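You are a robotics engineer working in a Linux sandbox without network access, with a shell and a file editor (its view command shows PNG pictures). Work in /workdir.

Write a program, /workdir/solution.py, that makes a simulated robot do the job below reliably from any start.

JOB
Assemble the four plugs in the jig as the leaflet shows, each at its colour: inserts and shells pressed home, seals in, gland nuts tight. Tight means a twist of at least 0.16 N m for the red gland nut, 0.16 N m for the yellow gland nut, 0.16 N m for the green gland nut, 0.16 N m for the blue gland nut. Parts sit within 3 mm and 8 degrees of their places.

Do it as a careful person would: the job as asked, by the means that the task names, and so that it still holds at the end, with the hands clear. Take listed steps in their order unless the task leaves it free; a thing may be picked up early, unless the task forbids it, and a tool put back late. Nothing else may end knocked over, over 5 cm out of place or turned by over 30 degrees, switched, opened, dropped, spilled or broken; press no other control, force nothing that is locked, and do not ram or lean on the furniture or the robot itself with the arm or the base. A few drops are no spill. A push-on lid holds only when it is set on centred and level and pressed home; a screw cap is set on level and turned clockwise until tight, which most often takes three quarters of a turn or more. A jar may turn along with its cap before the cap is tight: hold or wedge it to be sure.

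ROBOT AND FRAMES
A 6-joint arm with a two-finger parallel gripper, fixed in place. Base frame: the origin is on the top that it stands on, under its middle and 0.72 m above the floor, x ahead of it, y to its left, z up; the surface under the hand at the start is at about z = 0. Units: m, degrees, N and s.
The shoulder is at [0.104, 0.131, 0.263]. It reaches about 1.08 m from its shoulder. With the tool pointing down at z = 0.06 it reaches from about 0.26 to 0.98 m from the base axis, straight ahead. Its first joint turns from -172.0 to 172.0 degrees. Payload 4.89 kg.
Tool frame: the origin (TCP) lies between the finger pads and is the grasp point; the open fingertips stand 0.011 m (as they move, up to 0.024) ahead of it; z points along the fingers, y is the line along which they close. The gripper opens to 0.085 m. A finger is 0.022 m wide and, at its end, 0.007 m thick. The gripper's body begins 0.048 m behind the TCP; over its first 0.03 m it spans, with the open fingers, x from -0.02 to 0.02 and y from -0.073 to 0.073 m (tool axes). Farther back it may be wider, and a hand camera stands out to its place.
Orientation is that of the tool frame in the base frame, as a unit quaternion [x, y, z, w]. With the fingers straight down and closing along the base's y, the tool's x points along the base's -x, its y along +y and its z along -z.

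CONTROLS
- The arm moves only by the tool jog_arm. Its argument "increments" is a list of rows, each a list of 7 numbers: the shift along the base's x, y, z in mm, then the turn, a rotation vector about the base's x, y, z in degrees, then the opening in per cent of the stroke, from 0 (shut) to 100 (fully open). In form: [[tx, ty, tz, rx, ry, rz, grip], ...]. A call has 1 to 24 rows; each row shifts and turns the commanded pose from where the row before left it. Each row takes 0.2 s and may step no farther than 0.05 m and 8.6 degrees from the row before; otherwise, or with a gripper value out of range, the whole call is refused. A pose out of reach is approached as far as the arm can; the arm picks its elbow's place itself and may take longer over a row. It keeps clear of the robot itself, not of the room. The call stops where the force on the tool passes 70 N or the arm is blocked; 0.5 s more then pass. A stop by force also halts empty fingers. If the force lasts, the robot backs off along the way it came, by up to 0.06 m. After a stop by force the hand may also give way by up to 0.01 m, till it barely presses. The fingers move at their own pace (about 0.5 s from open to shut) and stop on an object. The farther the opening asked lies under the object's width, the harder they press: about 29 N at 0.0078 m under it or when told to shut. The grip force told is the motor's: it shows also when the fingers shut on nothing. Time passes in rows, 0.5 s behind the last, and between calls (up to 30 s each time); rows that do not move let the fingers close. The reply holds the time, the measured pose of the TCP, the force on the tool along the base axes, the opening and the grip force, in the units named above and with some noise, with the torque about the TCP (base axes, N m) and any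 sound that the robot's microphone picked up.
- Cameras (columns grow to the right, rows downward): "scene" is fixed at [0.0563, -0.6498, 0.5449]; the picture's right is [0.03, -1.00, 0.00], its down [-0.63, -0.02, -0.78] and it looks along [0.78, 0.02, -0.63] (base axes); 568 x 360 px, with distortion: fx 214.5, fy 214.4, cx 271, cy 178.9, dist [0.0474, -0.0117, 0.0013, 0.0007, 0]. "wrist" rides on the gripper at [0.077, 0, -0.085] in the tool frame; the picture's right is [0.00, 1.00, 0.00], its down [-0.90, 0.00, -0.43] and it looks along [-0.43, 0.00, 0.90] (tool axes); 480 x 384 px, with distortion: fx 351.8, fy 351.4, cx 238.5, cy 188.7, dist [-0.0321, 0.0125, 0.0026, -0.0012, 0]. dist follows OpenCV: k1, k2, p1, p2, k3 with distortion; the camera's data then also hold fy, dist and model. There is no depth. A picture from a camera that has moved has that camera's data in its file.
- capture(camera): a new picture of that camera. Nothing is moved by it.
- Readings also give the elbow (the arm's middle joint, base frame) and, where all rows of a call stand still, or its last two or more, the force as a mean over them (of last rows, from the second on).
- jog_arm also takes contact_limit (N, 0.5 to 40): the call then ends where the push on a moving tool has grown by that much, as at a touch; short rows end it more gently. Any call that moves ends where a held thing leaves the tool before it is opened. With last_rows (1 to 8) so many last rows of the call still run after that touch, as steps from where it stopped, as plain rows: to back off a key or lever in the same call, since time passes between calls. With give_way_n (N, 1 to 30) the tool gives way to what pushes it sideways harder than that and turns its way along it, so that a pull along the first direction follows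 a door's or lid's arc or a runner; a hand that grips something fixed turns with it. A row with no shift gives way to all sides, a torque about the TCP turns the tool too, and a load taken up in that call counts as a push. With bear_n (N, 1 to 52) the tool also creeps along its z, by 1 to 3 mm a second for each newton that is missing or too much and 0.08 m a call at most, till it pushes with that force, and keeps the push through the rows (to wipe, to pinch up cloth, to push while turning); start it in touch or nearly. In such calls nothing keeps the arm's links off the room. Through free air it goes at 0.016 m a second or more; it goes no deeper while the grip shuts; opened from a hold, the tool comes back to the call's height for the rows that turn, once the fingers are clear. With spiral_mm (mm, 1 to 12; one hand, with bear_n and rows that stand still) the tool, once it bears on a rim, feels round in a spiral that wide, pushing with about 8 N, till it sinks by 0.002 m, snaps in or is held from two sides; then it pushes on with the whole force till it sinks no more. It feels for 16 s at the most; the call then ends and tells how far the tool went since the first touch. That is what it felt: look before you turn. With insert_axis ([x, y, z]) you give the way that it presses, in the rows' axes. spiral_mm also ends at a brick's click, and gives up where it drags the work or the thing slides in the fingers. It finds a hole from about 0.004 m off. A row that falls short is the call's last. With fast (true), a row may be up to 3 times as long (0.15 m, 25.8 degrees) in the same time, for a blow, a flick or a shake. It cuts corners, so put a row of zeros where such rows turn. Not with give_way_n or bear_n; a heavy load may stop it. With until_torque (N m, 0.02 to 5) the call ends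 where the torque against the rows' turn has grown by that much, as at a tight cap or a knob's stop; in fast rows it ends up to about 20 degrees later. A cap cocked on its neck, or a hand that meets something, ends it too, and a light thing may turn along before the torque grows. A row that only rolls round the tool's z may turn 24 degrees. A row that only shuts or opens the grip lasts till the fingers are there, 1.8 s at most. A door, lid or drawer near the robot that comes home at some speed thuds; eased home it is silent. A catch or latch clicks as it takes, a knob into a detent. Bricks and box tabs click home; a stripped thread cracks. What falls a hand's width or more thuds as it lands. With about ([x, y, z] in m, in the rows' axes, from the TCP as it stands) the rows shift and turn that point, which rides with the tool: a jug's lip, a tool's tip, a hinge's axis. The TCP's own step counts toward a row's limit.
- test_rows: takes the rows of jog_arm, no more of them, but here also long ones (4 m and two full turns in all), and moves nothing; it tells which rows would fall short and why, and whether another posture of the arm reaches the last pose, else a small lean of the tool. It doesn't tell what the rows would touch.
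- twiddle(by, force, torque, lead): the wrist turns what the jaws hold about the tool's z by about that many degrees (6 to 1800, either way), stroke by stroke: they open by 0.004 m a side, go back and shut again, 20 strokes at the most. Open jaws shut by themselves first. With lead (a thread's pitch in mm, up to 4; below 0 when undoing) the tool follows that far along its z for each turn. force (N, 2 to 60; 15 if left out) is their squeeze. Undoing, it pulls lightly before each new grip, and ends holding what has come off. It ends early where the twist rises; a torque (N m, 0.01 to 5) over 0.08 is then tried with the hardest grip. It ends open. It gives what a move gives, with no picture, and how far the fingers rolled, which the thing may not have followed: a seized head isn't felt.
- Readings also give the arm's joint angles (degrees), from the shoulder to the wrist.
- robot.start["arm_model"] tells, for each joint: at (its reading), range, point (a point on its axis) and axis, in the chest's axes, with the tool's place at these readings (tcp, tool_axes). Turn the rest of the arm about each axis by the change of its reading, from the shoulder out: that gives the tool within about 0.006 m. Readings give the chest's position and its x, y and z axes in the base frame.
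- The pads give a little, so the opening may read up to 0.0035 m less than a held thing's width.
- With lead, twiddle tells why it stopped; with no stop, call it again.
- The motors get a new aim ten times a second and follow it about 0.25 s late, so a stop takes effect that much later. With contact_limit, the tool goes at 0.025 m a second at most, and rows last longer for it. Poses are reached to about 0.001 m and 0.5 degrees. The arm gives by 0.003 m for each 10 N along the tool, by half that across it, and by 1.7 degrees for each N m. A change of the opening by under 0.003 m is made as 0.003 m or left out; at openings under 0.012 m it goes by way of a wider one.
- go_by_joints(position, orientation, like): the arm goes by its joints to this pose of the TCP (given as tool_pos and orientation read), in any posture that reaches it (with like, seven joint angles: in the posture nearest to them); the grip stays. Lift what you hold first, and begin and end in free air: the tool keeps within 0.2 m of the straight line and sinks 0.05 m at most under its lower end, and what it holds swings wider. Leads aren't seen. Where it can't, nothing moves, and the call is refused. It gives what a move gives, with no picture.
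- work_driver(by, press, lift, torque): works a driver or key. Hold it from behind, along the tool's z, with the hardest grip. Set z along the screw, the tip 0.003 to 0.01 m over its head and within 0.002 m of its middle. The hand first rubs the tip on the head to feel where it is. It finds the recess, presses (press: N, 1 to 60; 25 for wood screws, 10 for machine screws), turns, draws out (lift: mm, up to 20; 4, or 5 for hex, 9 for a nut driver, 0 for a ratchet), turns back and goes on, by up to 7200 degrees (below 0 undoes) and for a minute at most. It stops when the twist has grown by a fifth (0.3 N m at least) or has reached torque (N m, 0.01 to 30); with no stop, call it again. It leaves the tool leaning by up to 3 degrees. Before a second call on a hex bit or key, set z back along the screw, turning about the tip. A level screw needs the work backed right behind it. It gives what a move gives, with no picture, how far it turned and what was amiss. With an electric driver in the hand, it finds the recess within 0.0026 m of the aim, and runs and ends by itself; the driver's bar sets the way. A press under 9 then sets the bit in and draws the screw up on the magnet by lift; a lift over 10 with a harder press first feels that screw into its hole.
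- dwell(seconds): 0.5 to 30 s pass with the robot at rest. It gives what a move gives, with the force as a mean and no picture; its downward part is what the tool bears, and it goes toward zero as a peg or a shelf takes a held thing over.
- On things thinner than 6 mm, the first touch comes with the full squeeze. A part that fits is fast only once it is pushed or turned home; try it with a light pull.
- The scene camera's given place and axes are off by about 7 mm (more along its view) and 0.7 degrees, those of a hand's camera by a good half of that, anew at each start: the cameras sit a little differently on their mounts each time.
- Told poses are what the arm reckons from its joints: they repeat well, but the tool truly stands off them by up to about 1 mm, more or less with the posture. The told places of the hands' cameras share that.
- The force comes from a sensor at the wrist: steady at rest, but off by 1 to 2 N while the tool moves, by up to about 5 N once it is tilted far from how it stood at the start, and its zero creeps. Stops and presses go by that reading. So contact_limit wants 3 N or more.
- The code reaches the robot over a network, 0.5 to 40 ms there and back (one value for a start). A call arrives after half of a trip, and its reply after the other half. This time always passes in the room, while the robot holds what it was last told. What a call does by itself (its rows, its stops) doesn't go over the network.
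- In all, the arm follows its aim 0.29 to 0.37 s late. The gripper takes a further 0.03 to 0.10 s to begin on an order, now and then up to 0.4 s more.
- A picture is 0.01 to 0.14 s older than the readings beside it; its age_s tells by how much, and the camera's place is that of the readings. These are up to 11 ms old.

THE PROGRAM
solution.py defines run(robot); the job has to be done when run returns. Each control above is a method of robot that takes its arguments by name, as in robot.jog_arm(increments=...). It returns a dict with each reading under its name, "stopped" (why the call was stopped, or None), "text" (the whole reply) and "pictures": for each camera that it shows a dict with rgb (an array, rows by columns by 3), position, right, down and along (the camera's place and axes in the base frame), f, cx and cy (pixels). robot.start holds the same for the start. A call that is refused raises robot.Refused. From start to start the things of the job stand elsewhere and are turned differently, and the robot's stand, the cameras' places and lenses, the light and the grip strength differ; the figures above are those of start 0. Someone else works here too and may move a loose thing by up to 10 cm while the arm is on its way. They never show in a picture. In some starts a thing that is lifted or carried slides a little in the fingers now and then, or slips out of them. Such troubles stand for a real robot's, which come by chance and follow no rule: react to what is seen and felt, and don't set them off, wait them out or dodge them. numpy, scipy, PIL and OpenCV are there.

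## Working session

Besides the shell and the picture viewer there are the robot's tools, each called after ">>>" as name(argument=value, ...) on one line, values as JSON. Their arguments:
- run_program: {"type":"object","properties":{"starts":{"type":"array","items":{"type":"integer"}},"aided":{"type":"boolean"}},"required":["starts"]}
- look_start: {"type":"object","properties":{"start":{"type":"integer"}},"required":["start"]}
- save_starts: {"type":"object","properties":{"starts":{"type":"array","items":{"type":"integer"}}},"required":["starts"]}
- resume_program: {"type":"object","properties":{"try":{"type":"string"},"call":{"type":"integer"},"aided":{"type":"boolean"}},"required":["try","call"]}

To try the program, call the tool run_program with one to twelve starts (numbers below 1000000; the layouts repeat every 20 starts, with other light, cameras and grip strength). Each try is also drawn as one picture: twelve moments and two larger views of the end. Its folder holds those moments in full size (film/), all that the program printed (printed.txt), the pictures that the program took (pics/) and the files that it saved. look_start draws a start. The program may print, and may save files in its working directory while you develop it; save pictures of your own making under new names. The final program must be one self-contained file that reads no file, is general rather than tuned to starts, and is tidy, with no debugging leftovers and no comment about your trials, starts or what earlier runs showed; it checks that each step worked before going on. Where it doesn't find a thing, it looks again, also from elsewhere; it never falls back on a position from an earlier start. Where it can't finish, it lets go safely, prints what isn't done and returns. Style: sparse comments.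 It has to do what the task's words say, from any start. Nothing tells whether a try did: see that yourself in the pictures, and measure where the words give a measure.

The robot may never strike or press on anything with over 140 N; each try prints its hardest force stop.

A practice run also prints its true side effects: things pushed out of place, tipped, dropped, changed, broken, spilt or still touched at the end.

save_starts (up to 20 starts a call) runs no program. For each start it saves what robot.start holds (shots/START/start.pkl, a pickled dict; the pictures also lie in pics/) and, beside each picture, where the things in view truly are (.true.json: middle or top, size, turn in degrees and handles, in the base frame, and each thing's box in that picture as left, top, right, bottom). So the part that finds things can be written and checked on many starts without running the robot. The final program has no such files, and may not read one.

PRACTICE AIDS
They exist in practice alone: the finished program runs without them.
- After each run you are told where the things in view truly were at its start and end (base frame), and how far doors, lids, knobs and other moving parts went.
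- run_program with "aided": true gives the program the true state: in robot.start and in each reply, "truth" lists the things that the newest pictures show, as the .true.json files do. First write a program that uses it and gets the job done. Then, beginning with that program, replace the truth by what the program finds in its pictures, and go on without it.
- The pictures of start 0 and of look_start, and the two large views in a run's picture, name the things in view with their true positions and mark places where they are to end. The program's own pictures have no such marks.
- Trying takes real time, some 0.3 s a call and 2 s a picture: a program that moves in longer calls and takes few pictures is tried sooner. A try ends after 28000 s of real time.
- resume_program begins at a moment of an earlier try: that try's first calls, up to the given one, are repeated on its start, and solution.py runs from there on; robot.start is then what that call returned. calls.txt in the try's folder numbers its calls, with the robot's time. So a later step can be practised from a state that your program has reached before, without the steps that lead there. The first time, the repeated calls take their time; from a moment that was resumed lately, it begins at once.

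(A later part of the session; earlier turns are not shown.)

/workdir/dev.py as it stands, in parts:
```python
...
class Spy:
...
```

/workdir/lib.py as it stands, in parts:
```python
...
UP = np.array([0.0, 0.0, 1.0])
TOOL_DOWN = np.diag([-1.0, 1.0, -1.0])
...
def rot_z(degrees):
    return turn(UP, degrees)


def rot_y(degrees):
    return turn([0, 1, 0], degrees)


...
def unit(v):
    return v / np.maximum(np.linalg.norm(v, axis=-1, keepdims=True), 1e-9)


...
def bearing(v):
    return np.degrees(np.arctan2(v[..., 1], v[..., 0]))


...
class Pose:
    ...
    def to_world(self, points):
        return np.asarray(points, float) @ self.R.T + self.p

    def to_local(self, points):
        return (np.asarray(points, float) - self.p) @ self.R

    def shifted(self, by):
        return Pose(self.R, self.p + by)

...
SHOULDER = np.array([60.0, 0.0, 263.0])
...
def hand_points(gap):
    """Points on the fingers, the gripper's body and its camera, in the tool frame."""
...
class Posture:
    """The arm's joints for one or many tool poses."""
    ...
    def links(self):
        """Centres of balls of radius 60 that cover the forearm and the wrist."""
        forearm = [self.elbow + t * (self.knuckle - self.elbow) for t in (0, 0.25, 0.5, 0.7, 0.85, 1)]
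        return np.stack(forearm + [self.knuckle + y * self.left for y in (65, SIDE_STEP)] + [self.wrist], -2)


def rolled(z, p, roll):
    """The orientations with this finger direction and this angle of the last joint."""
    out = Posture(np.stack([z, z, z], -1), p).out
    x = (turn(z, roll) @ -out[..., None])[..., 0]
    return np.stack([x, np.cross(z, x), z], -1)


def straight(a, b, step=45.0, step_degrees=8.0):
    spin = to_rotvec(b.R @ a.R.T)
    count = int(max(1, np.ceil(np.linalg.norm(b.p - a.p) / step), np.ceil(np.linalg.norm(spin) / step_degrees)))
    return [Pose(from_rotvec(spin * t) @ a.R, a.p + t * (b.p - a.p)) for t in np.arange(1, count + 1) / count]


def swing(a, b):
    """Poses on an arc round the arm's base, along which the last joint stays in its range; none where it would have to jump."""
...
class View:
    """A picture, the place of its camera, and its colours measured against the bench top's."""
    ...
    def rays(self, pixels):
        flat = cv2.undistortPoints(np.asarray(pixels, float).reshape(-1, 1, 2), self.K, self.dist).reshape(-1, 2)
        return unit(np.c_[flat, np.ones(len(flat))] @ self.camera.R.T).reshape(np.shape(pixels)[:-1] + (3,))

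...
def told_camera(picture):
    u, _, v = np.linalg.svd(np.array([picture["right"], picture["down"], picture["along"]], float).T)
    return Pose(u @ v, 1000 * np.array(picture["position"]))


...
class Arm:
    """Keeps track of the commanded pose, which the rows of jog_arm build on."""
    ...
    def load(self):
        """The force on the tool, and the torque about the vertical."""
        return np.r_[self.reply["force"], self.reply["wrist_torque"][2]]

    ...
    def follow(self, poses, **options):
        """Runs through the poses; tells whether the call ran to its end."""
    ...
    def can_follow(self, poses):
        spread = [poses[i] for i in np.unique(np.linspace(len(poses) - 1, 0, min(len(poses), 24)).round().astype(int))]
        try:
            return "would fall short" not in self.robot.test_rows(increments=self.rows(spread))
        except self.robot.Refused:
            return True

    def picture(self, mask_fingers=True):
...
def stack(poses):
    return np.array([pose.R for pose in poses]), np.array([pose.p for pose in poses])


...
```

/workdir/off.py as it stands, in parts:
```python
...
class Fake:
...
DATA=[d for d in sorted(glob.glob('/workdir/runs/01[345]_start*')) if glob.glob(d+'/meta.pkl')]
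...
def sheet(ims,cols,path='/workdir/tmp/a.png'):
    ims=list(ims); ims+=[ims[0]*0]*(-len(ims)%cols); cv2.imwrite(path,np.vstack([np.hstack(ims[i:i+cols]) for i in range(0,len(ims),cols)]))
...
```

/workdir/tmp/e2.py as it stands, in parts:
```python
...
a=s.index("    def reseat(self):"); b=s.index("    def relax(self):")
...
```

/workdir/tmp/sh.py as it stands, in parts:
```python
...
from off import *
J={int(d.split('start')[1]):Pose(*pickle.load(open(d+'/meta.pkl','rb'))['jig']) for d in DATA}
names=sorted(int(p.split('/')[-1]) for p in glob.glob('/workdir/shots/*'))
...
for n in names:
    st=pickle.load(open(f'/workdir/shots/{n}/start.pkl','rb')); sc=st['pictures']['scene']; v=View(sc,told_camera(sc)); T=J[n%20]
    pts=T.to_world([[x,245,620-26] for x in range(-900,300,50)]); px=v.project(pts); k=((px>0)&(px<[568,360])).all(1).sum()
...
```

```bash
cd /workdir; cat src/80_handling.py; cat dev.py dev_main.py build.sh
```

```text
# ---------------------------------------------------------------- handling one part

STIFFNESS = 2.7
SAFE_HEIGHT = 55.0
FULL_SQUEEZE = 9.0
# Above its place on the plug: where a part begins to enter, and how far short of it it may stop.
ENTRY = {INSERT: 19.0, SHELL: 22.0, SEAL: 7.5, NUT: 18.3}
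SLACK = {INSERT: 4.0, SHELL: 4.0, SEAL: 2.5, NUT: 3.0}
SEARCH = np.r_[[np.zeros(3)], 1.5 * RADIALS[::6], 2.5 * RADIALS[3::6]]


class Handler:
    """Picks a part up, carries it, and sets it down or fits it."""

    def __init__(self, stock):
        self.stock, self.pilot = stock, stock.pilot
        self.arm, self.bench = stock.pilot.arm, stock.bench
        self.width, self.contact = 0.0, np.zeros(3)
        self.full_grip = 30.0

    def way_out(self, tool, part, gap, height):
        """The pose above a grasp from which the hand comes in and to which it takes the part; None if there is no room."""
        lowest = tool.to_world(hand_points(gap))[:, 2].min()
        points = np.r_[hand_points(gap), tool.to_local(part.hull()[::4] + 3 * UP)]
        upward = unit(UP - tool.R[:, 1] * tool.R[2, 1])
        for way in (upward, unit(upward - tool.axis), -tool.axis):
            above = tool.shifted(way * max(height - lowest, 25) / way[2])
            R, p = stack(straight(tool, above, 6))
            if self.bench.room(R, p, hand_points(gap), part).min() > 1 and from_plate(points @ tool.R.T + p[:, None]).min() > 2:
                return above
        return None

    def opening_for(self, tool, part, width):
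        room = self.bench.room(tool.R, tool.p, hand_points(width + FINGER_PLAY), part)
        return width + FINGER_PLAY + 2 * np.clip(room - 3, 0, 3)

    def reach(self, part, planner):
        """Brings the open hand over a part; returns the grasp, or None if there is no room for one."""
        arm, pilot = self.arm, self.pilot
        for tool, self.width, self.contact in planner.picks(arm.aim):
            gap = self.opening_for(tool, part, self.width)
            above = self.way_out(tool, part, gap, max(SAFE_HEIGHT, part.hull()[:, 2].max() + 10))
            if above and pilot.go(above, gap) and arm.can_follow(straight(above, tool, 10)):
                return tool
        return None

    def nudge(self, part):
        """Pushes or rolls a part that cannot be gripped towards free room."""
        arm, hull, options = self.arm, part.hull(), []
        middle, low = part.pose.to_world(part.shape.middle) * [1, 1, 0], hull[:, 2].min()
        body = np.c_[hull[::3, :2], np.maximum(hull[::3, 2], low + 5)]
        for way, spin, rolling in itertools.product(RADIALS, (0, 90, 180, 270), (False, True)):
            if rolling and (abs(way @ part.pose.axis) > 0.4 or abs(part.pose.axis[2]) > 0.5):
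                continue
            behind = ((middle - hull) @ way).max() + 14
            tip = middle + hull[:, 2].max() * UP if rolling else middle - behind * way + (low + 5) * UP
            start = Pose(rot_z(bearing(way) + spin) @ TOOL_DOWN, tip + fingertip(0) * UP)
            room = self.bench.room(*stack([start.shifted(way * t) for t in (0, 15, 30, 45)]), hand_points(0), part).min()
            ahead = self.bench.clearance(body + way * np.array([8, 20, 35])[:, None, None], part).min()
            gain = self.bench.clearance(middle + way * (20 if rolling else 35) + np.outer([low + 5, 45, 80], UP), part).clip(0, 60).mean()
            if room > 1 and ahead > -0.7:
                options.append((gain + min(room, 6) - effort(arm.aim, start.R, start.p), start, way, rolling))
        for _, start, way, rolling in sorted(options, key=first, reverse=True)[:8]:
            above = start.shifted(max(115 - start.p[2], 25) * UP)
            if self.pilot.go(above, 0.0) and arm.can_follow([start, start.shifted(45 * way)]):
                arm.line(start.shifted(-3 * rolling * UP), 10, contact_limit=4)
                arm.line(arm.aim.shifted((26 if rolling else 42) * way - 0.5 * rolling * UP), 5, contact_limit=10)
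                arm.lift(above.p[2] - arm.aim.p[2], 15)
                self.stock.put(part, part.pose.shifted((15 if rolling else 36) * way))
                return

    def pick(self, part, tool):
        arm, pilot = self.arm, self.pilot
        above, gap = arm.aim, arm.asked_gap
        arrived = arm.line(tool, 10, contact_limit=6) or np.linalg.norm(arm.pose.p - tool.p) < 2
        if arrived:
            arm.set_gap(self.width - FULL_SQUEEZE)
        if not (arrived and self.is_holding()):
            part.failed_grasps.append(tool)
            arm.set_gap(gap)
            arm.line(above, 15)
            raise Trouble(f"the fingers did not close on the {part}" if arrived else f"the fingers met something on the way to the {part}")
        if part.shape is not SEAL:
            self.full_grip = arm.reply["grasp_force"]
        in_hand = arm.pose.inverse() @ part.pose
        square = from_rotvec(np.degrees(np.cross(in_hand.axis, unit(in_hand.axis * [1, 0, 1]))))
        pilot.held, pilot.in_hand = part, Pose(square @ in_hand.R, (self.contact + square @ (in_hand.p - self.contact)) * [1, 0, 1])
        self.bench.carved[self.bench.round_about(part)] = 0
        self.stock.put(part, None)
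        if not arm.line(above, 12):
            raise Trouble(f"could not lift the {part}")

    def is_holding(self):
        return self.width - 3 < self.arm.gap < self.width + 2 and self.arm.reply["grasp_force"] > 8

    def check_hold(self):
        """Looks at the part in the fingers; tells how far it has slid."""
        part, before = self.pilot.held, self.pilot.in_hand
        if not self.is_holding():
            raise Trouble(f"the {part} slipped out")
        view = self.arm.picture(mask_fingers=False)
        tool, shape = view.tool, part.shape

        def fitted(pose, freedom):
            pose = fit_edges(shape, pose, [view], freedom, tool.R, 1.0)
            if shape is INSERT:
                pose = fit_edges(shape, pose, [view], [0, 0, 0, 0, 0, 4], pose.R, 1.0, shape.solids[1:])
            return likeness(shape, part.colour, pose, [view]), pose

        results = [fitted(tool @ before, [0.3, 0.15, 0.5, 0, 0.5, 0])]
        if results[0][0] < SURE or np.linalg.norm(tool.to_local(results[0][1].p) - before.p) > 0.8:
            # One picture cannot tell the depth of so small a thing as the seal, so that is only followed along the fingers.
            play = float(shape is not SEAL)
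            shifts = grid(np.arange(-6, 7) * play, [0], np.arange(-8, 11)) @ tool.R.T
            for swing_by in np.unique(np.array([0, -8, 8, -16, 16, -26, 26]) * play):
                R = rot_y(swing_by)
                pose = tool @ Pose(R @ before.R, self.contact + R @ (before.p - self.contact))
                quality, pose = fitted(slide(shape, part.colour, pose, [view], shifts), [2 * play, 0.15, 3, 0, 5 * play, 0])
                results.append((quality - 0.03, pose))
        quality, pose = max(results, key=first)
        if quality < (0.3 if shape is SEAL else 0.45):
            raise Trouble(f"cannot tell how the {part} sits in the fingers")
        self.pilot.in_hand = tool.inverse() @ pose
        return np.abs(self.pilot.in_hand.to_world(shape.hull) - before.to_world(shape.hull)).max()

    def carry(self, planner):
        """Brings the part over its next place; returns that place and whether it is the station."""
        arm, pilot, part = self.arm, self.pilot, self.pilot.held
        self.check_hold()
        for _ in range(4):
            for place, is_home in planner.puts(arm.aim, pilot.in_hand, self.width):
                tool = self.tool_for(place)
                drop = place.to_world(part.shape.hull)[:, 2].min()
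                above = tool.shifted((ENTRY[part.shape] + 12 if is_home else SAFE_HEIGHT - drop) * UP)
                if pilot.go(above) and arm.can_follow(straight(above, tool, 10)):
                    break
            else:
                raise Trouble(f"found no place for the {part}")
            if self.check_hold() < 2:
                return place, is_home
        raise Trouble(f"the {part} keeps sliding in the fingers")

    def tool_for(self, place):
        """The tool's pose that puts the held part there; nearly upright counts as upright."""
        tool = place @ self.pilot.in_hand.inverse()
        if slant(-tool.axis) < 1.5:
            R = rot_z(bearing(tool.R[:, 1]) - 90) @ TOOL_DOWN
            tool = Pose(R, place.p - R @ self.pilot.in_hand.p)
        return tool

    def let_go(self, lift):
        arm, pilot, part = self.arm, self.pilot, self.pilot.held
        pose = arm.pose @ pilot.in_hand
        arm.set_gap(self.opening_for(arm.aim, part, self.width))
        pilot.held = None
        self.stock.put(part, pose)
        arm.line(arm.aim.shifted(lift * unit(UP - arm.aim.R[:, 1] * arm.aim.R[2, 1])), 15)

    def set_down(self, place):
        arm = self.arm
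        tool = self.tool_for(place)
        if arm.line(tool.shifted(12 * UP), 10, contact_limit=6):
            arm.line(tool.shifted(-3 * UP), 2, contact_limit=3)
        self.let_go(SAFE_HEIGHT)

    def put_away(self):
        """Sets the held part down on a free spot, however it sits in the fingers."""
        arm, pilot = self.arm, self.pilot
        spot, points = self.bench.work_spot(pilot.held), pilot.outline(arm.gap)
        for R in [arm.aim.R, *(rot_z(np.arange(0, 360, 90)) @ TOOL_DOWN)]:
            lowest = (points @ R.T)[:, 2].min()
            if pilot.go(Pose(R, spot - R @ pilot.in_hand.p * [1, 1, 0] + (30 - lowest) * UP)):
                break
        arm.lift(-5 - arm.aim.to_world(points)[:, 2].min(), 10, contact_limit=4)
        self.let_go(SAFE_HEIGHT)

    def give_way(self, rest, push, pivot=None):
        """One step towards bearing down with this force and none sideways; with a pivot, none about that either."""
        arm = self.arm
        aim, load = arm.aim, arm.load - rest
        side = np.linalg.norm(load[:2])
        down = np.clip((push - load[2]) / STIFFNESS, -2, 2.2 * ramp(side - 0.3 * load[2], 5, 1.5))
        aim = aim.shifted(np.r_[unit(load[:2]) * min(side / 4, 0.6) * ramp(side, 0.5, 1), -down])
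        if pivot is not None:
            twist = load[3] - np.cross(pivot - aim.p, load[:3])[2] / 1000
            R = rot_z(0.6 * np.sign(twist) * ramp(abs(twist), 0.025, 0.08))
            aim = Pose(R @ aim.R, pivot + R @ (aim.p - pivot))
        return arm.follow([aim])

    def push(self, rest, force, on_slope=False):
        """Presses straight down till a snap is heard, the force is reached or the fingers slide; then eases off."""
        arm = self.arm
        start, height, snaps = arm.aim, arm.pose.p[2], arm.snaps
        for _ in range(14):
            if on_slope:
                # Asking for a little less than the slope has wedged the fingers to would make them open and shut again.
                arm.asked_gap = arm.gap
            if (arm.snaps > snaps and not arm.popped) or (arm.load - rest)[2] > force or arm.pose.p[2] < height - 4:
                break
            self.give_way(rest, force + 2)
        arm.follow([Pose(start.R, np.r_[start.p[:2], arm.aim.p[2] + max((arm.load - rest)[2] - 1, 0) / STIFFNESS])] * 2)

    def feed(self, rest, floor):
        """Works the held part down till it stalls; tells whether that is at this height of the tool."""
        arm, shape = self.arm, self.pilot.held.shape
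        lowest, stalled = arm.pose.p[2], 0
        while self.is_holding() and lowest > floor - 1.5 and stalled < (2 if lowest < floor + SLACK[shape] else 8):
            self.give_way(rest, 4 if shape is NUT else 7, (arm.aim @ self.pilot.in_hand).p if shape is INSERT else None)
            lowest, stalled = (arm.pose.p[2], 0) if arm.pose.p[2] < lowest - 0.3 else (lowest, stalled + 1)
        return lowest < floor + SLACK[shape]

    def fit(self, place):
        """Lowers the held part onto its plug, and pushes it home where the grasp allows."""
        arm, part = self.arm, self.pilot.held
        shape, tool = part.shape, self.tool_for(place)
        foot = self.pilot.in_hand.to_world(-shape.half_height * UP)
        entry = ENTRY[shape] - (place.p[2] - self.bench.jig.p[2] - HOME_HEIGHT[shape])
        for offset in SEARCH:
            arm.line(tool.shifted(offset + (entry + 9) * UP), 10)
            for height in (6.5, 4.5, 3):
                arm.steer(foot, tool.to_world(foot) + offset + (entry + height) * UP)
            rest = arm.load
            arm.lift(-entry - 3, 3, contact_limit=4)
            if self.feed(rest, tool.p[2]) or not self.is_holding():
                break
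            arm.lift(tool.p[2] + entry + 3 - arm.pose.p[2], 4)
        else:
            arm.lift(10)
            raise Trouble(f"the {part} does not go in")
        if self.is_holding():
            firm = shape is SHELL or (shape is INSERT and slant(-tool.axis) < 25 and self.width < INSERT.width - 2)
            self.push(rest, 26 if firm else 0)

    def press(self, part, force):
        """Presses on a part with the shut fingertips; tells how far its top then stands above its place."""
        arm = self.arm
        spins = bearing(self.bench.jig.R[:, 0]) + np.arange(0, 360, 180 if part.shape is INSERT else 30)
        R = rot_z(spins) @ TOOL_DOWN
        touch = part.centre + (part.shape.half_height + fingertip(0)) * UP
        if not any(self.pilot.go(Pose(R[i], touch + 25 * UP), 0.0) for i in np.argsort(effort(arm.aim, R, touch))):
            raise Trouble(f"found no way to press the {part}")
        arm.set_gap(0.0)
        rest, above = arm.load, arm.aim
        if not arm.lift(-30, 3, contact_limit=4):
            self.push(rest, force if arm.pose.p[2] < touch[2] + 10 else 8)
        height = arm.pose.p[2] - touch[2]
        arm.line(above, 15)
        return height


# ---------------------------------------------------------------- screwing a nut on

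PITCH, STROKE = 2.0, 165.0
NUT_GAP, SHOULDER_GAP, RUNNING_GRIP = 38.0, 30.0, 19.0
SEATED, TIGHT, WANTED_TWIST = 0.1, 0.19, 0.28


class Wrench:
    """Turns a nut that sits on its plug, in strokes of the last joint."""

    def __init__(self, handler, nut):
        self.handler, self.arm, self.nut = handler, handler.arm, nut
        self.rest = self.arm.load
        self.axis = nut.centre[:2]

    def come_in(self):
        arm = self.arm
        p = self.nut.centre + (fingertip(NUT.width) - 5) * UP
        if not self.handler.pilot.go(Pose(rolled(-UP, p, -STROKE), p + 28 * UP), NUT_GAP):
            raise Trouble(f"found no way to the {self.nut}")
        if not arm.lift(-28, 10, contact_limit=5):
            raise Trouble(f"the fingers met something on the way to the {self.nut}")

    def grip(self, force):
        self.arm.set_gap(NUT.width - 7.8 * min(force / self.handler.full_grip, 1.1))
        if abs(self.arm.gap - NUT.width) > 2.5:
            raise Trouble(f"the fingers did not close on the {self.nut}")

    def take_hold(self):
        arm = self.arm
        for _ in range(2):
            arm.steer(np.zeros(3), np.r_[self.axis, arm.pose.p[2]])
< truncated lines 285-294 >
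...       self.arm.set_gap(NUT_GAP)
        self.roll(to - self.arm.roll, 0)
        self.take_hold()

    def reseat(self):
        """Pushes the plug back home by its shell's shoulder, with a fingertip on each side of the nut."""
        arm, back = self.arm, self.arm.aim
        arm.set_gap(NUT_GAP)
        arm.steer(np.zeros(3), np.r_[self.axis, arm.pose.p[2]])
        arm.set_gap(SHOULDER_GAP)
        rest, level = arm.load, self.handler.bench.jig.p[2] + HOME_HEIGHT[SHELL] + 4 + fingertip(SHOULDER_GAP)
        arm.lift(level - arm.aim.p[2], 4, contact_limit=4)
        self.handler.push(rest, 26, on_slope=True)
        arm.popped = 0
        arm.set_gap(NUT_GAP + 4)
        arm.line(back, 10)

    def relax(self):
        """Eases the load on the plug, and sees to it if it has popped."""
        if self.arm.popped:
            self.reseat()
            self.take_hold()
        for _ in range(3):
            load = self.arm.load - self.rest
            if np.linalg.norm(load[:2]) > 2 or not -1 < load[2] < 4:
                self.handler.give_way(self.rest, 1)

    @property
    def twist(self):
        return (self.arm.load - self.rest)[3]

    def run_down(self):
        """Turns till the twist rises; tells whether it did."""
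        arm = self.arm
        self.take_hold()
        for _ in range(6):
            places = []
            for _ in range(3):
                self.relax()
                places.append(arm.pose.p[:2])
                if not self.roll(2 * STROKE / 3, PITCH, until_torque=SEATED) or self.twist > SEATED:
                    return True
            self.axis = np.mean(places, 0)
            self.swing_back(-STROKE)
        return False

    def wring(self):
        """Twists the seated nut with a firm grip; returns the twist reached."""
        if self.arm.roll > STROKE - 80:
            self.swing_back(0)
        self.relax()
        self.grip(34)
        twists = [0.0]
        while max(twists) < WANTED_TWIST and self.arm.roll < STROKE and len(twists) < 40 and sum(twist > TIGHT for twist in twists) < 8:
            self.roll(4 if max(twists) < 0.12 else 2, PITCH)
            twists.append(self.twist)
        return max(twists)

    def tighten(self, in_doubt):
        """Returns the twist reached. Where it is in doubt that the shell is home, that is seen to first."""
        self.come_in()
        if in_doubt or self.arm.popped:
            self.reseat()
        twist = self.wring() if self.run_down() else 0.0
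        self.arm.set_gap(NUT_GAP)
        self.arm.lift(28, 10)
        return twist
"""Development wrapper: logs what the program does."""
import sys,pickle,time,traceback
import numpy as np
np.set_printoptions(precision=1,suppress=True,linewidth=170)
LOG=None
def say(*a):
    global LOG
    if LOG is None: LOG=open('log.txt','w')
    print(*a,file=LOG,flush=True)
class Spy:
    def __init__(s,robot):
        s.r=robot; s.start=robot.start; s.Refused=robot.Refused; s.last=robot.start; s.n=0; s.f=open('shots.pkl','wb'); s.tag=''; s.t0=time.time(); s.truth=robot.start.get('truth')
    def __getattr__(s,name):
        def call(**k):
            s.n+=1
            try: r=getattr(s.r,name)(**k)
            except s.Refused as e: say(s.n,name,'REFUSED',e); raise
            if name=='capture':
                s.truth=r.get('truth',s.truth)
                pickle.dump(dict(n=s.n,tag=s.tag,pictures=r['pictures'],truth=r.get('truth'),**{q:s.last[q] for q in('tool_pos','orientation','opening')}),s.f); s.f.flush()
                say(s.n,'capture',s.tag)
            elif name=='test_rows':
                if 'would fall short' in r: say(s.n,'test_rows short:',str(r['would fall short'])[:200])
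            else:
                s.last=r
                std=('time','tool_pos','orientation','force','wrist_torque','opening','grasp_force','joint angles','elbow','joints allow','chest','mean force')
                ex=' / '.join(l for l in r['text'].split('\n') if not l.startswith(std))
                say(s.n,f"t={r['time']:.0f}",name[:3],len(k.get('increments',[])),{a:b for a,b in k.items() if a not in('increments','like','position','orientation')} or '',np.array(r['tool_pos'])*1000,'F',r['force'],'T',r['wrist_torque'],'gap',round(r['opening']*1000,1),r['grasp_force'],'j6',r['joint angles'][-1],ex[:250])
            return r
        return call
def load(path):
    out=[]
    with open(path,'rb') as f:
        while True:
            try: out.append(pickle.load(f))
            except EOFError: return out
def short(x):
    import lib
    if isinstance(x,lib.Pose):
        return f"<{x.p[0]:.1f} {x.p[1]:.1f} {x.p[2]:.1f} tilt {lib.slant(x.axis):.1f} x@{lib.bearing(x.R[:,0]):.0f}>"
    if isinstance(x,(float,np.floating)): return f"{x:.2f}"
    if isinstance(x,(lib.Part,str,bool,np.bool_,int)) or x is None: return str(x)
    if isinstance(x,lib.Shape): return x.name
    if isinstance(x,tuple): return '('+', '.join(short(y) for y in x)+')'
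    return '.'
def watch(lib,spy):
    """Logs entry and exit of the main steps."""
    import cv2,os
    def wrap(owner,name,after=None):
        f=getattr(owner,name,None)
        if f is None: return
        def g(*a,**k):
            spy.tag=name; say('>>',name,*[short(x) for x in a[1:]],'call',spy.n)
            try: r=f(*a,**k)
            except lib.Trouble as e:
                say('!!',name,e)
                if name in('carry',) and 'no place' in str(e): dump(a[0])
                raise
            except Exception:
                say('!!! EXC',name,traceback.format_exc()[-500:]); raise
            finally:
                if after:
                    try: after(*a)
                    except Exception as e: say('   (watch failed)',repr(e))
            if name=='reach' and r is None: dump(a[0],a[1])
            if r is not None and short(r)!='.': say('<<',name,short(r))
            return r
        setattr(owner,name,g)
    def dump(h,part=None):
        b=h.bench; P=lambda p:p and (p.R,p.p)
        pickle.dump(dict(leaflet=P(b.leaflet),leaflet_half=b.leaflet_half,jig=P(b.jig),block=P(b.block),carved=b.carved.astype('f2'),parts=[(P(p.pose),p.station) for p in b.parts],part=b.parts.index(part or h.pilot.held),aim=P(h.arm.aim),in_hand=P(h.pilot.in_hand),width=h.width),open(f'state_{spy.n}.pkl','wb')); say('== dumped',spy.n)
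    def truth_of(part,pose):
        key={'gland nut':'nut'}.get(part.shape.name,part.shape.name)
        ts=[t for t in spy.truth or [] if t['name'].endswith(key) and (key=='seal' or t['name'].startswith(part.colour))]
        if not ts or pose is None: return ''
        t=min(ts,key=lambda t:np.linalg.norm(np.array(t['centre'])*1000-pose.p))
        return f"err {pose.p-np.array(t['centre'])*1000} true tilt {t['tilt']}"+(f" dyaw {lib.wrap(lib.bearing(pose.R[:,0])-t['yaw'],180):.1f}" if key=='insert' and t['tilt']<10 else '')
    picture=lib.Arm.picture
    def keep(a,*x,**k): a.last_view=picture(a,*x,**k); return a.last_view
    lib.Arm.picture=keep
    def ready(j): P=lambda p:(p.R,p.p); pickle.dump(dict(jig=P(j.bench.jig),mount=P(j.arm.mount),told=P(j.arm.told_mount)),open('meta2.pkl','wb')); say('== leaflet',j.bench.frame.to_local(j.bench.leaflet.p),j.bench.leaflet_half)
    wrap(lib.Job,'get_ready',ready)
    def located(s,part): say('== located',part,short(part.pose),truth_of(part,part.pose))
    def held(s):
        v=s.arm.last_view; part=s.pilot.held; h=s.pilot.in_hand; pose=v.tool@h
        say('== in hand',h.p,f'lean {np.degrees(np.arctan2(h.axis[0],-h.axis[2])):.1f}',round(float(lib.likeness(part.shape,part.colour,pose,[v])),2),truth_of(part,pose))
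        im=np.ascontiguousarray(np.clip(v.rgb[:,:,::-1]*1.2,0,255).astype(np.uint8))
        for p in v.project(pose.to_world(part.shape.edges(pose.to_local(v.camera.p))[0])): cv2.circle(im,(int(p[0]*16),int(p[1]*16)),10,(255,255,255),-1,cv2.LINE_AA,4)
        cv2.imwrite(f'hold_{spy.n:04d}.jpg',im)
    def taken(s,*a):
        for p in s.parts:
            if p.pose is None or lib.slant(p.pose.axis)>10: say('== stock',p,short(p.pose))
    wrap(lib.Stock,'locate',located); wrap(lib.Stock,'take',taken); wrap(lib.Handler,'check_hold',held)
    def moved(s,part,view): say('== hover',part,round(float(lib.likeness(part.shape,part.colour,part.pose,s.masked([view],part))),2),truth_of(part,part.pose))
    wrap(lib.Stock,'has_moved',moved)
    for n in('reach','nudge','pick','carry','set_down','fit','feed','press','let_go','push','put_away'): wrap(lib.Handler,n)
    for n in('tighten','run_down','wring','reseat'): wrap(lib.Wrench,n)
    for n in('move_on','recover','install','fasten','take_off'): wrap(lib.Job,n)
import sys; sys.path.insert(0,'/workdir')
import lib
from lib import *
from dev import *
def run(robot):
    t0=time.time(); spy=Spy(robot); watch(lib,spy)
    lib.print=lambda *a:(say('PRINT',*a),'not done' in str(a) and print(*a))
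    try: lib.run(spy)
    except Exception: say(traceback.format_exc()); print(traceback.format_exc()[-600:])
    say('real',time.time()-t0,'cpu',time.process_time()); print('real',round(time.time()-t0),'cpu',round(time.process_time()),'calls',spy.n)
#!/bin/bash
# concatenates the sources; with no argument into lib.py (for offline work), with "final" into solution.py
cd /workdir
cat src/*.py > lib.py
if [ "$1" = final ]; then cp lib.py solution.py; fi
```

```bash
cd /workdir; cat > tmp/sh2.py <<'E'
import sys; sys.path.insert(0,'/workdir')
from off import *
J={int(d.split('start')[1]):Pose(*pickle.load(open(d+'/meta.pkl','rb'))['jig']) for d in DATA}
ims=[]
for n in map(int,sys.argv[1:]):
    st=pickle.load(open(f'/workdir/shots/{n}/start.pkl','rb')); sc=st['pictures']['scene']; v=View(sc,told_camera(sc)); T=J[n%20]
    print(n,T.to_local(v.camera.p).round(),(v.camera.R[:,2]@T.R).round(2),sc['rgb'].shape,round(sc['f']))
    im=cv2.resize(sc['rgb'][:,:,::-1],(710,450),interpolation=cv2.INTER_CUBIC)
    cv2.putText(im,str(n),(2,14),0,0.5,(0,255,255),1); ims.append(im)
sheet(ims,2)
E
python3 tmp/sh2.py 1012 1053 1072 1001 1011 1005; python3 tmp/sh.py 1001 | head -3 | cut -c1-1500; python3 tmp/sh2.py 1012 1053 1072 1001 1011 1005 >/dev/null
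```

```text
1012 [-1064.   -44.   681.] [ 0.8 -0.4 -0.3] (360, 568, 3) 254
1053 [-1215.   152.   678.] [ 0.5  0.5 -0.7] (360, 568, 3) 221
1072 [-1064.   137.   520.] [ 0.8 -0.3 -0.5] (360, 568, 3) 235
1001 [  84. -702.  521.] [-0.   0.9 -0.4] (360, 568, 3) 228
1011 [  77. -702.  521.] [-0.2  0.9 -0.4] (360, 568, 3) 223
1005 [-178. -677.  680.] [ 0.2  0.8 -0.5] (360, 568, 3) 291
[(4, np.int64(24), [25.0, -902.0, 523.0]), (11, np.int64(24), [78.0, -702.0, 522.0]), (16, np.int64(12), [-167.0, -681.0, 678.0]), (17, np.int64(24), [-282.0, -569.0, 521.0]), (1001, np.int64(24), [84.0, -702.0, 521.0]), (1005, np.int64(17), [-178.0, -677.0, 680.0]), (1007, np.int64(20), [-176.0, -677.0, 679.0]), (1011, np.int64(24), [77.0, -702.0, 521.0]), (1012, np.int64(11), [-1064.0, -44.0, 681.0]), (1024, np.int64(10), [24.0, -754.0, 679.0]), (1025, np.int64(9), [-182.0, -677.0, 519.0]), (1031, np.int64(21), [73.0, -855.0, 520.0]), (1047, np.int64(18), [-175.0, -676.0, 522.0]), (1053, np.int64(14), [-1215.0, 152.0, 678.0]), (1055, np.int64(24), [-52.0, -557.0, 519.0]), (1065, np.int64(14), [-281.0, -571.0, 520.0]), (1067, np.int64(20), [-181.0, -678.0, 679.0]), (1072, np.int64(13), [-1064.0, 137.0, 520.0]), (1077, np.int64(18), [-160.0, -452.0, 679.0]), (1081, np.int64(16), [86.0, -852.0, 521.0]), (1084, np.int64(24), [25.0, -754.0, 679.0]), (1087, np.int64(13), [-60.0, -559.0, 679.0]), (1095, np.int64(16), [-168.0, -679.0, 679.0])]
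```

View /workdir/tmp/a.png

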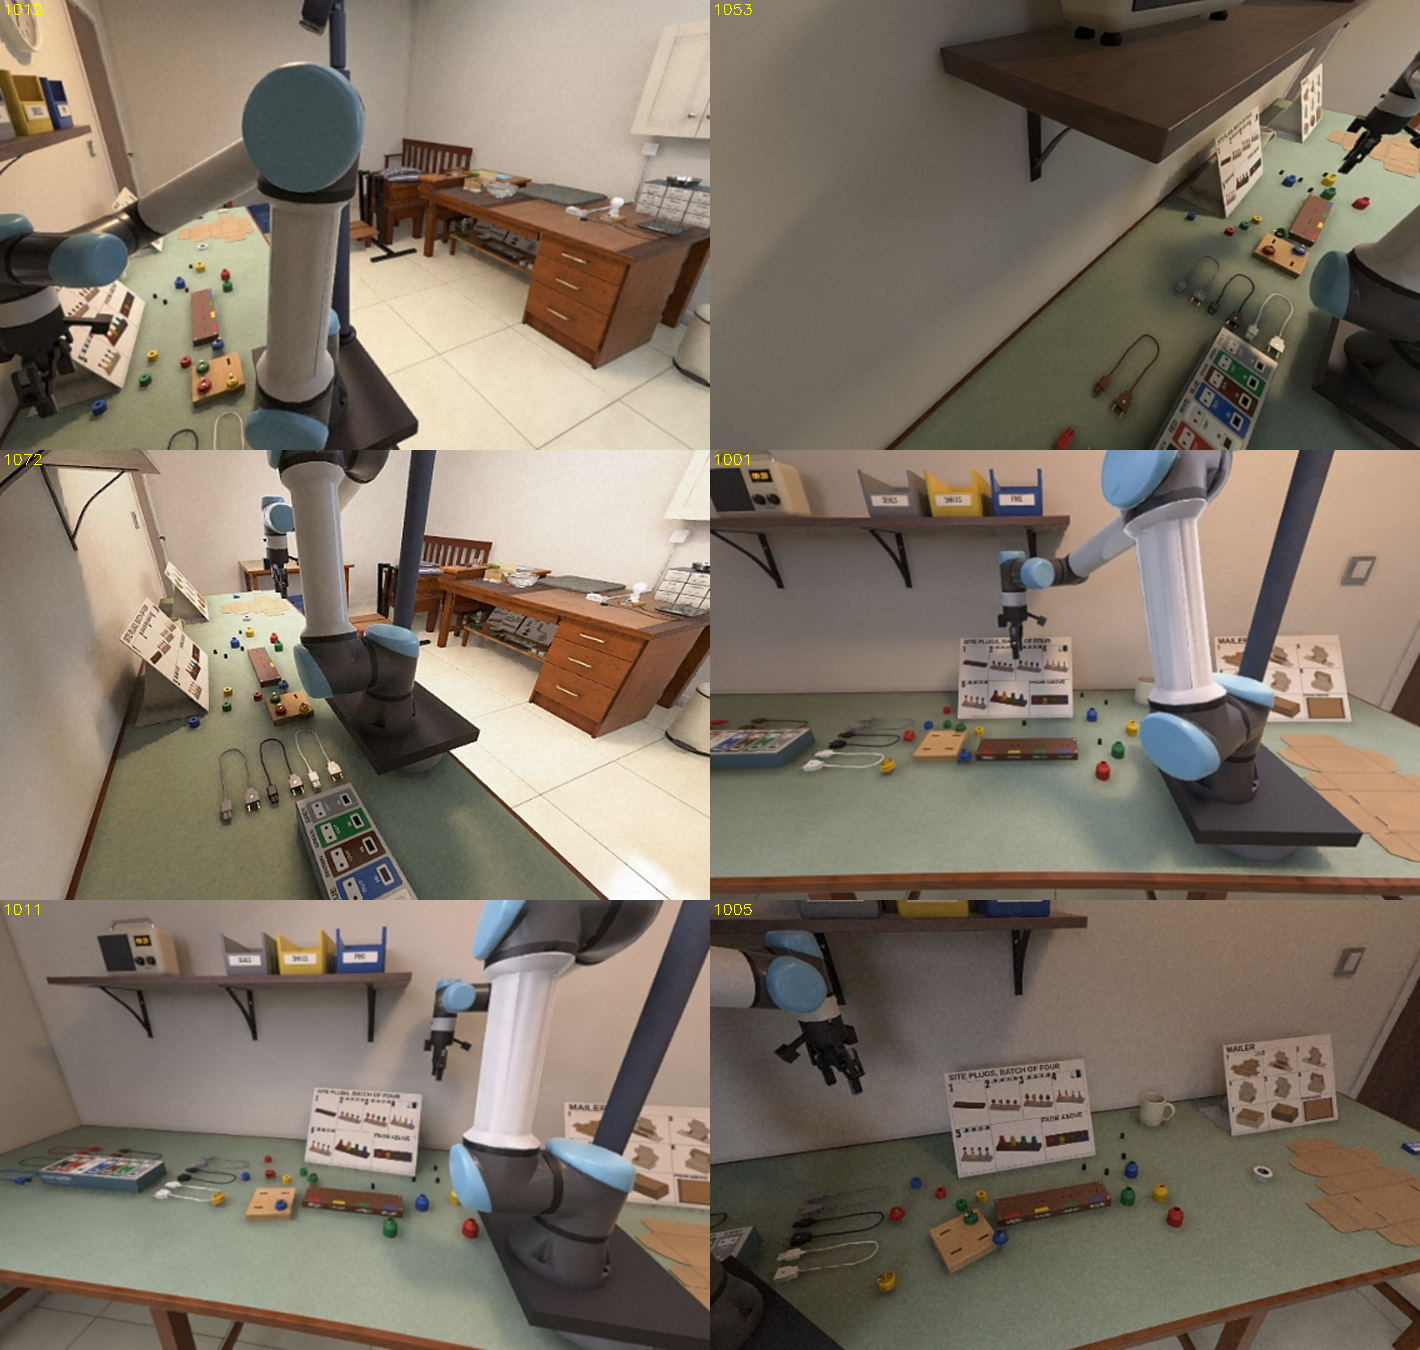

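```bash
cd /workdir; cat > tmp/sh3.py <<'E'
import sys; sys.path.insert(0,'/workdir')
from off import *
J={int(d.split('start')[1]):Pose(*pickle.load(open(d+'/meta.pkl','rb'))['jig']) for d in DATA}
def V(n):
    st=pickle.load(open(f'/workdir/shots/{n}/start.pkl','rb')); sc=st['pictures']['scene']; return View(sc,told_camera(sc)),Pose(J[n%20].R,J[n%20].p*[1,1,0])
def ray(n,u,v):
    w,T=V(n); return T.to_local(w.camera.p), w.rays(np.array([[u/1.25-0.1,v/1.25-0.1]]))[0]@T.R
def tri(obs):
    A=np.zeros((3,3)); b=np.zeros(3); rs=[ray(*o) for o in obs]
    for o,d in rs: M=np.eye(3)-np.outer(d,d); A+=M; b+=M@o
    p=np.linalg.solve(A,b); print(p.round(),[(np.eye(3)-np.outer(d,d))@(p-o)//1 for o,d in rs])
tri([(1001,359,75),(1011,411,82),(1005,377,27),(1012,91,133),(1072,160,23)])
tri([(1001,359,67),(1011,411,73),(1005,377,17),(1012,91,126)])
tri([(1053,458,128),(1011,48,77)])
for u,v,n in((458,128,'ft'),(448,163,'fb'),(231,45,'bt'),(235,72,'bb')):
    o,d=ray(1053,u,v); print(n,[ (o+d*(z-o[2])/d[2]).round() for z in (600,620,640)])
for k in range(20):
    T=J[k]; print(k,T.to_local([0,0,0]).round()[:2],round(float(bearing(T.R[:,0])),1))
E
python3 tmp/sh3.py
```

```text
[131. 197. 627.] [array([ 5., -2., 18.]), array([ 4., -1., -2.]), array([-10.,   2., -20.]), array([-1.,  4.,  4.]), array([ 0., -5., -3.])]
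[128. 188. 646.] [array([ 3., -2., 19.]), array([ 3.,  0., -4.]), array([ -8.,   1., -20.]), array([ 0., -1.,  3.])]
[-1076.   205.   647.] [array([1., 1., 5.]), array([-2., -2., -6.])]
ft [array([-988.,  237.,  600.]), array([-1031.,   221.,   620.]), array([-1075.,   204.,   640.])]
fb [array([-1042.,   216.,   600.]), array([-1075.,   204.,   620.]), array([-1108.,   192.,   640.])]
bt [array([-973.,  621.,  600.]), array([-1019.,   531.,   620.]), array([-1065.,   441.,   640.])]
bb [array([-1038.,   500.,   600.]), array([-1072.,   434.,   620.]), array([-1106.,   367.,   640.])]
0 [-668. -263.] -45.3
1 [ 481. -208.] 179.7
2 [-519. -211.] -90.2
3 [-571. -260.] -89.9
4 [ 428. -262.] -179.7
5 [-671. -256.] -44.6
6 [-570. -262.] -90.2
7 [-671. -257.] -44.8
8 [-572. -255.] -89.5
9 [-571. -258.] -89.8
10 [-572. -257.] -89.7
11 [ 480. -210.] -179.9
12 [-570. -261.] -90.0
13 [-571. -256.] -89.6
14 [-570. -259.] -89.9
15 [-668. -265.] -45.5
16 [-668. -264.] -45.3
17 [-670. -260.] -45.0
18 [-471. -258.] -89.8
19 [-571. -258.] -89.8
```

```bash
cd /workdir; cat > tmp/retract.py <<'E'
import sys; sys.path.insert(0,'/workdir')
from off import *
J={int(d.split('start')[1]):Pose(*pickle.load(open(d+'/meta.pkl','rb'))['jig']) for d in DATA}
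names=sorted(int(p.split('/')[-1]) for p in glob.glob('/workdir/shots/*'))
leaf=np.array([(x,200+z/2,z) for x in range(-225,226,5) for z in range(0,270,5)],float)
br=np.array([(x,440-t*180,450+t*170) for x in(0,-430,-870) for t in np.linspace(0,1,30)]+[(x,y,620) for x in range(-1075,135,10) for y in range(197,441,10)])
from scipy.spatial import cKDTree
TL,TB=cKDTree(leaf),cKDTree(br)
out=[]
for n in names:
    st=pickle.load(open(f'/workdir/shots/{n}/start.pkl','rb')); T=J[n%20]; T=Pose(T.R,T.p*[1,1,0]); a=Arm(Fake(st)).pose
    flat=(a.p-SHOULDER)*[1,1,0]; row=[n,*T.to_local(a.p).round()]
    for up in(0,1):
        s=a.shifted(up*max(290-a.p[2],0)*UP)
        b=Pose(a.R,SHOULDER*[1,1,0]+unit(flat)*340+290*UP)
        way=[a]+straight(a,s,5)+straight(s,b,10)
        dl=min(TL.query(T.to_local(p.to_world(hand_points(85))))[0].min() for p in way)
        R,p=stack(way); P=Posture(R,p); L=np.concatenate([P.links(),(P.elbow+150*P.left)[:,None]],1)
        d=TB.query(T.to_local(L))[0]-np.r_[[55]*9,85]
        row+=[round(dl),round(d[0].min()),round(d.min())]
    out.append(row)
for r in out:
    if min(r[4:])<60: print([int(x) for x in r])
E
python3 tmp/retract.py; grep -h "== leaflet" runs/032_*/log.txt
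```

```text
[0, -176, 154, 261, 115, 70, 70, 115, 70, 43]
[2, -280, 94, 342, 203, 54, 54, 203, 54, 54]
[3, -280, 297, 291, 30, 32, 32, 30, 32, 32]
[5, -384, 234, 259, 136, 58, 54, 136, 58, 33]
[6, -474, 114, 338, 265, 37, 37, 265, 37, 37]
[9, -387, 252, 271, 118, 39, 39, 118, 39, 27]
[10, -475, 301, 256, 180, 21, 21, 180, 21, 3]
[11, -31, 182, 320, 110, 5, 5, 110, 5, 5]
[12, -379, 223, 299, 141, 24, 24, 141, 24, 24]
[15, -231, 147, 342, 161, 7, 7, 161, 7, 7]
[16, -289, 148, 338, 180, 8, 8, 180, 8, 8]
[18, -321, 351, 275, 45, 36, 36, 45, 36, 26]
[1001, -37, 177, 264, 89, 60, 60, 89, 60, 35]
[1002, -384, 312, 274, 97, 6, 6, 97, 6, -1]
[1005, -439, 158, 335, 253, 3, 3, 253, 3, 3]
[1006, -327, 134, 249, 164, 88, 87, 164, 88, 53]
[1007, -576, 119, 347, 356, 29, 29, 356, 29, 29]
[1008, -399, 289, 251, 108, 23, 23, 108, 23, -2]
[1010, -464, 242, 276, 188, 37, 37, 188, 37, 28]
[1012, -482, 213, 261, 212, 62, 50, 212, 62, 33]
[1013, -457, 205, 303, 208, 20, 20, 208, 20, 20]
[1014, -227, 260, 252, 45, 71, 56, 45, 71, 33]
[1016, -280, 108, 322, 201, 51, 51, 201, 51, 51]
[1019, -329, 151, 337, 188, 7, 7, 188, 7, 7]
[1021, 181, 205, 251, 58, 84, 83, 58, 84, 49]
[1022, -186, 323, 317, 41, 6, 6, 41, 6, 6]
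[1024, 203, 189, 339, 113, 31, 31, 113, 31, 31]
[1031, 195, 169, 335, 128, 32, 32, 128, 32, 32]
[1037, -379, 156, 284, 191, 48, 48, 191, 48, 42]
[1038, -312, 175, 282, 139, 43, 43, 139, 43, 36]
[1040, -460, 175, 292, 236, 34, 34, 236, 34, 34]
[1048, -161, 113, 324, 201, 45, 45, 201, 45, 45]
[1052, -474, 115, 330, 264, 40, 40, 264, 40, 40]
[1056, -527, 278, 285, 257, 38, 36, 257, 38, 33]
[1059, -423, 101, 352, 246, 45, 45, 246, 45, 45]
[1061, 142, 164, 328, 129, 7, 7, 129, 7, 7]
[1067, -289, 164, 329, 164, 4, 4, 164, 4, 4]
[1068, -513, 303, 282, 222, 38, 36, 222, 38, 33]
[1069, -359, 242, 289, 112, 35, 34, 112, 35, 33]
[1076, -484, 147, 290, 269, 46, 46, 269, 46, 46]
[1077, -524, 229, 315, 275, 8, 8, 275, 8, 8]
[1078, -461, 234, 272, 188, 45, 42, 188, 45, 33]
[1079, -458, 269, 274, 174, 20, 20, 174, 20, 10]
[1082, -355, 371, 254, 66, 21, 17, 66, 21, -3]
[1084, 133, 239, 288, 44, 35, 35, 44, 35, 33]
[1087, -318, 103, 318, 217, 56, 56, 217, 56, 56]
[1093, -282, 120, 343, 211, 29, 29, 211, 29, 29]
== leaflet [  5. 205.   0.] 210.0
== leaflet [-10. 205.   0.] 210.0
== leaflet [-20. 200.   0.] 210.0
== leaflet [-35. 200.   0.] 210.0
== leaflet [ 50. 205.   0.] 210.0
== leaflet [120. 210.   0.] 210.0
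== leaflet [ 15. 205.   0.] 210.0
== leaflet [-10. 210.   0.] 210.0
== leaflet [-25. 210.   0.] 210.0
== leaflet [135. 200.   0.] 210.0
== leaflet [ 15. 200.   0.] 210.0
== leaflet [-10. 200.   0.] 210.0
```

```bash
cd /workdir; cat > tmp/exp_look.py <<'E'
import sys; sys.path.insert(0,'/workdir')
import lib
from lib import *
from dev import *
def lookout(heading):
    frame = rot_z(heading)
    return Pose(frame @ rot_y(-15) @ TOOL_DOWN, SHOULDER * [1, 1, 0] + frame @ [340, 0, 290])
def run(robot):
    spy=Spy(robot); arm=Arm(spy)
    start=float(np.clip(bearing(arm.aim.p-SHOULDER),-70,70))
    p=lookout(start).p
    ok=arm.follow(swing(arm.aim,Pose(rolled(-UP,p,arm.roll),p))); res=[round(start),ok]
    for h in sorted((-75,-50,-25,0,25,50,75),key=lambda h:abs(h-start)):
        way=swing(arm.aim,lookout(h)); spy.tag=str(h)
        c=arm.can_follow(way); f=c and arm.follow(way); res.append((h,int(c),int(f)))
        if f: arm.picture()
    print([r for r in res if not isinstance(r,tuple) or not r[2]])
E
cp tmp/exp_look.py solution.py; ./build.sh
```

```text
(no output)
```

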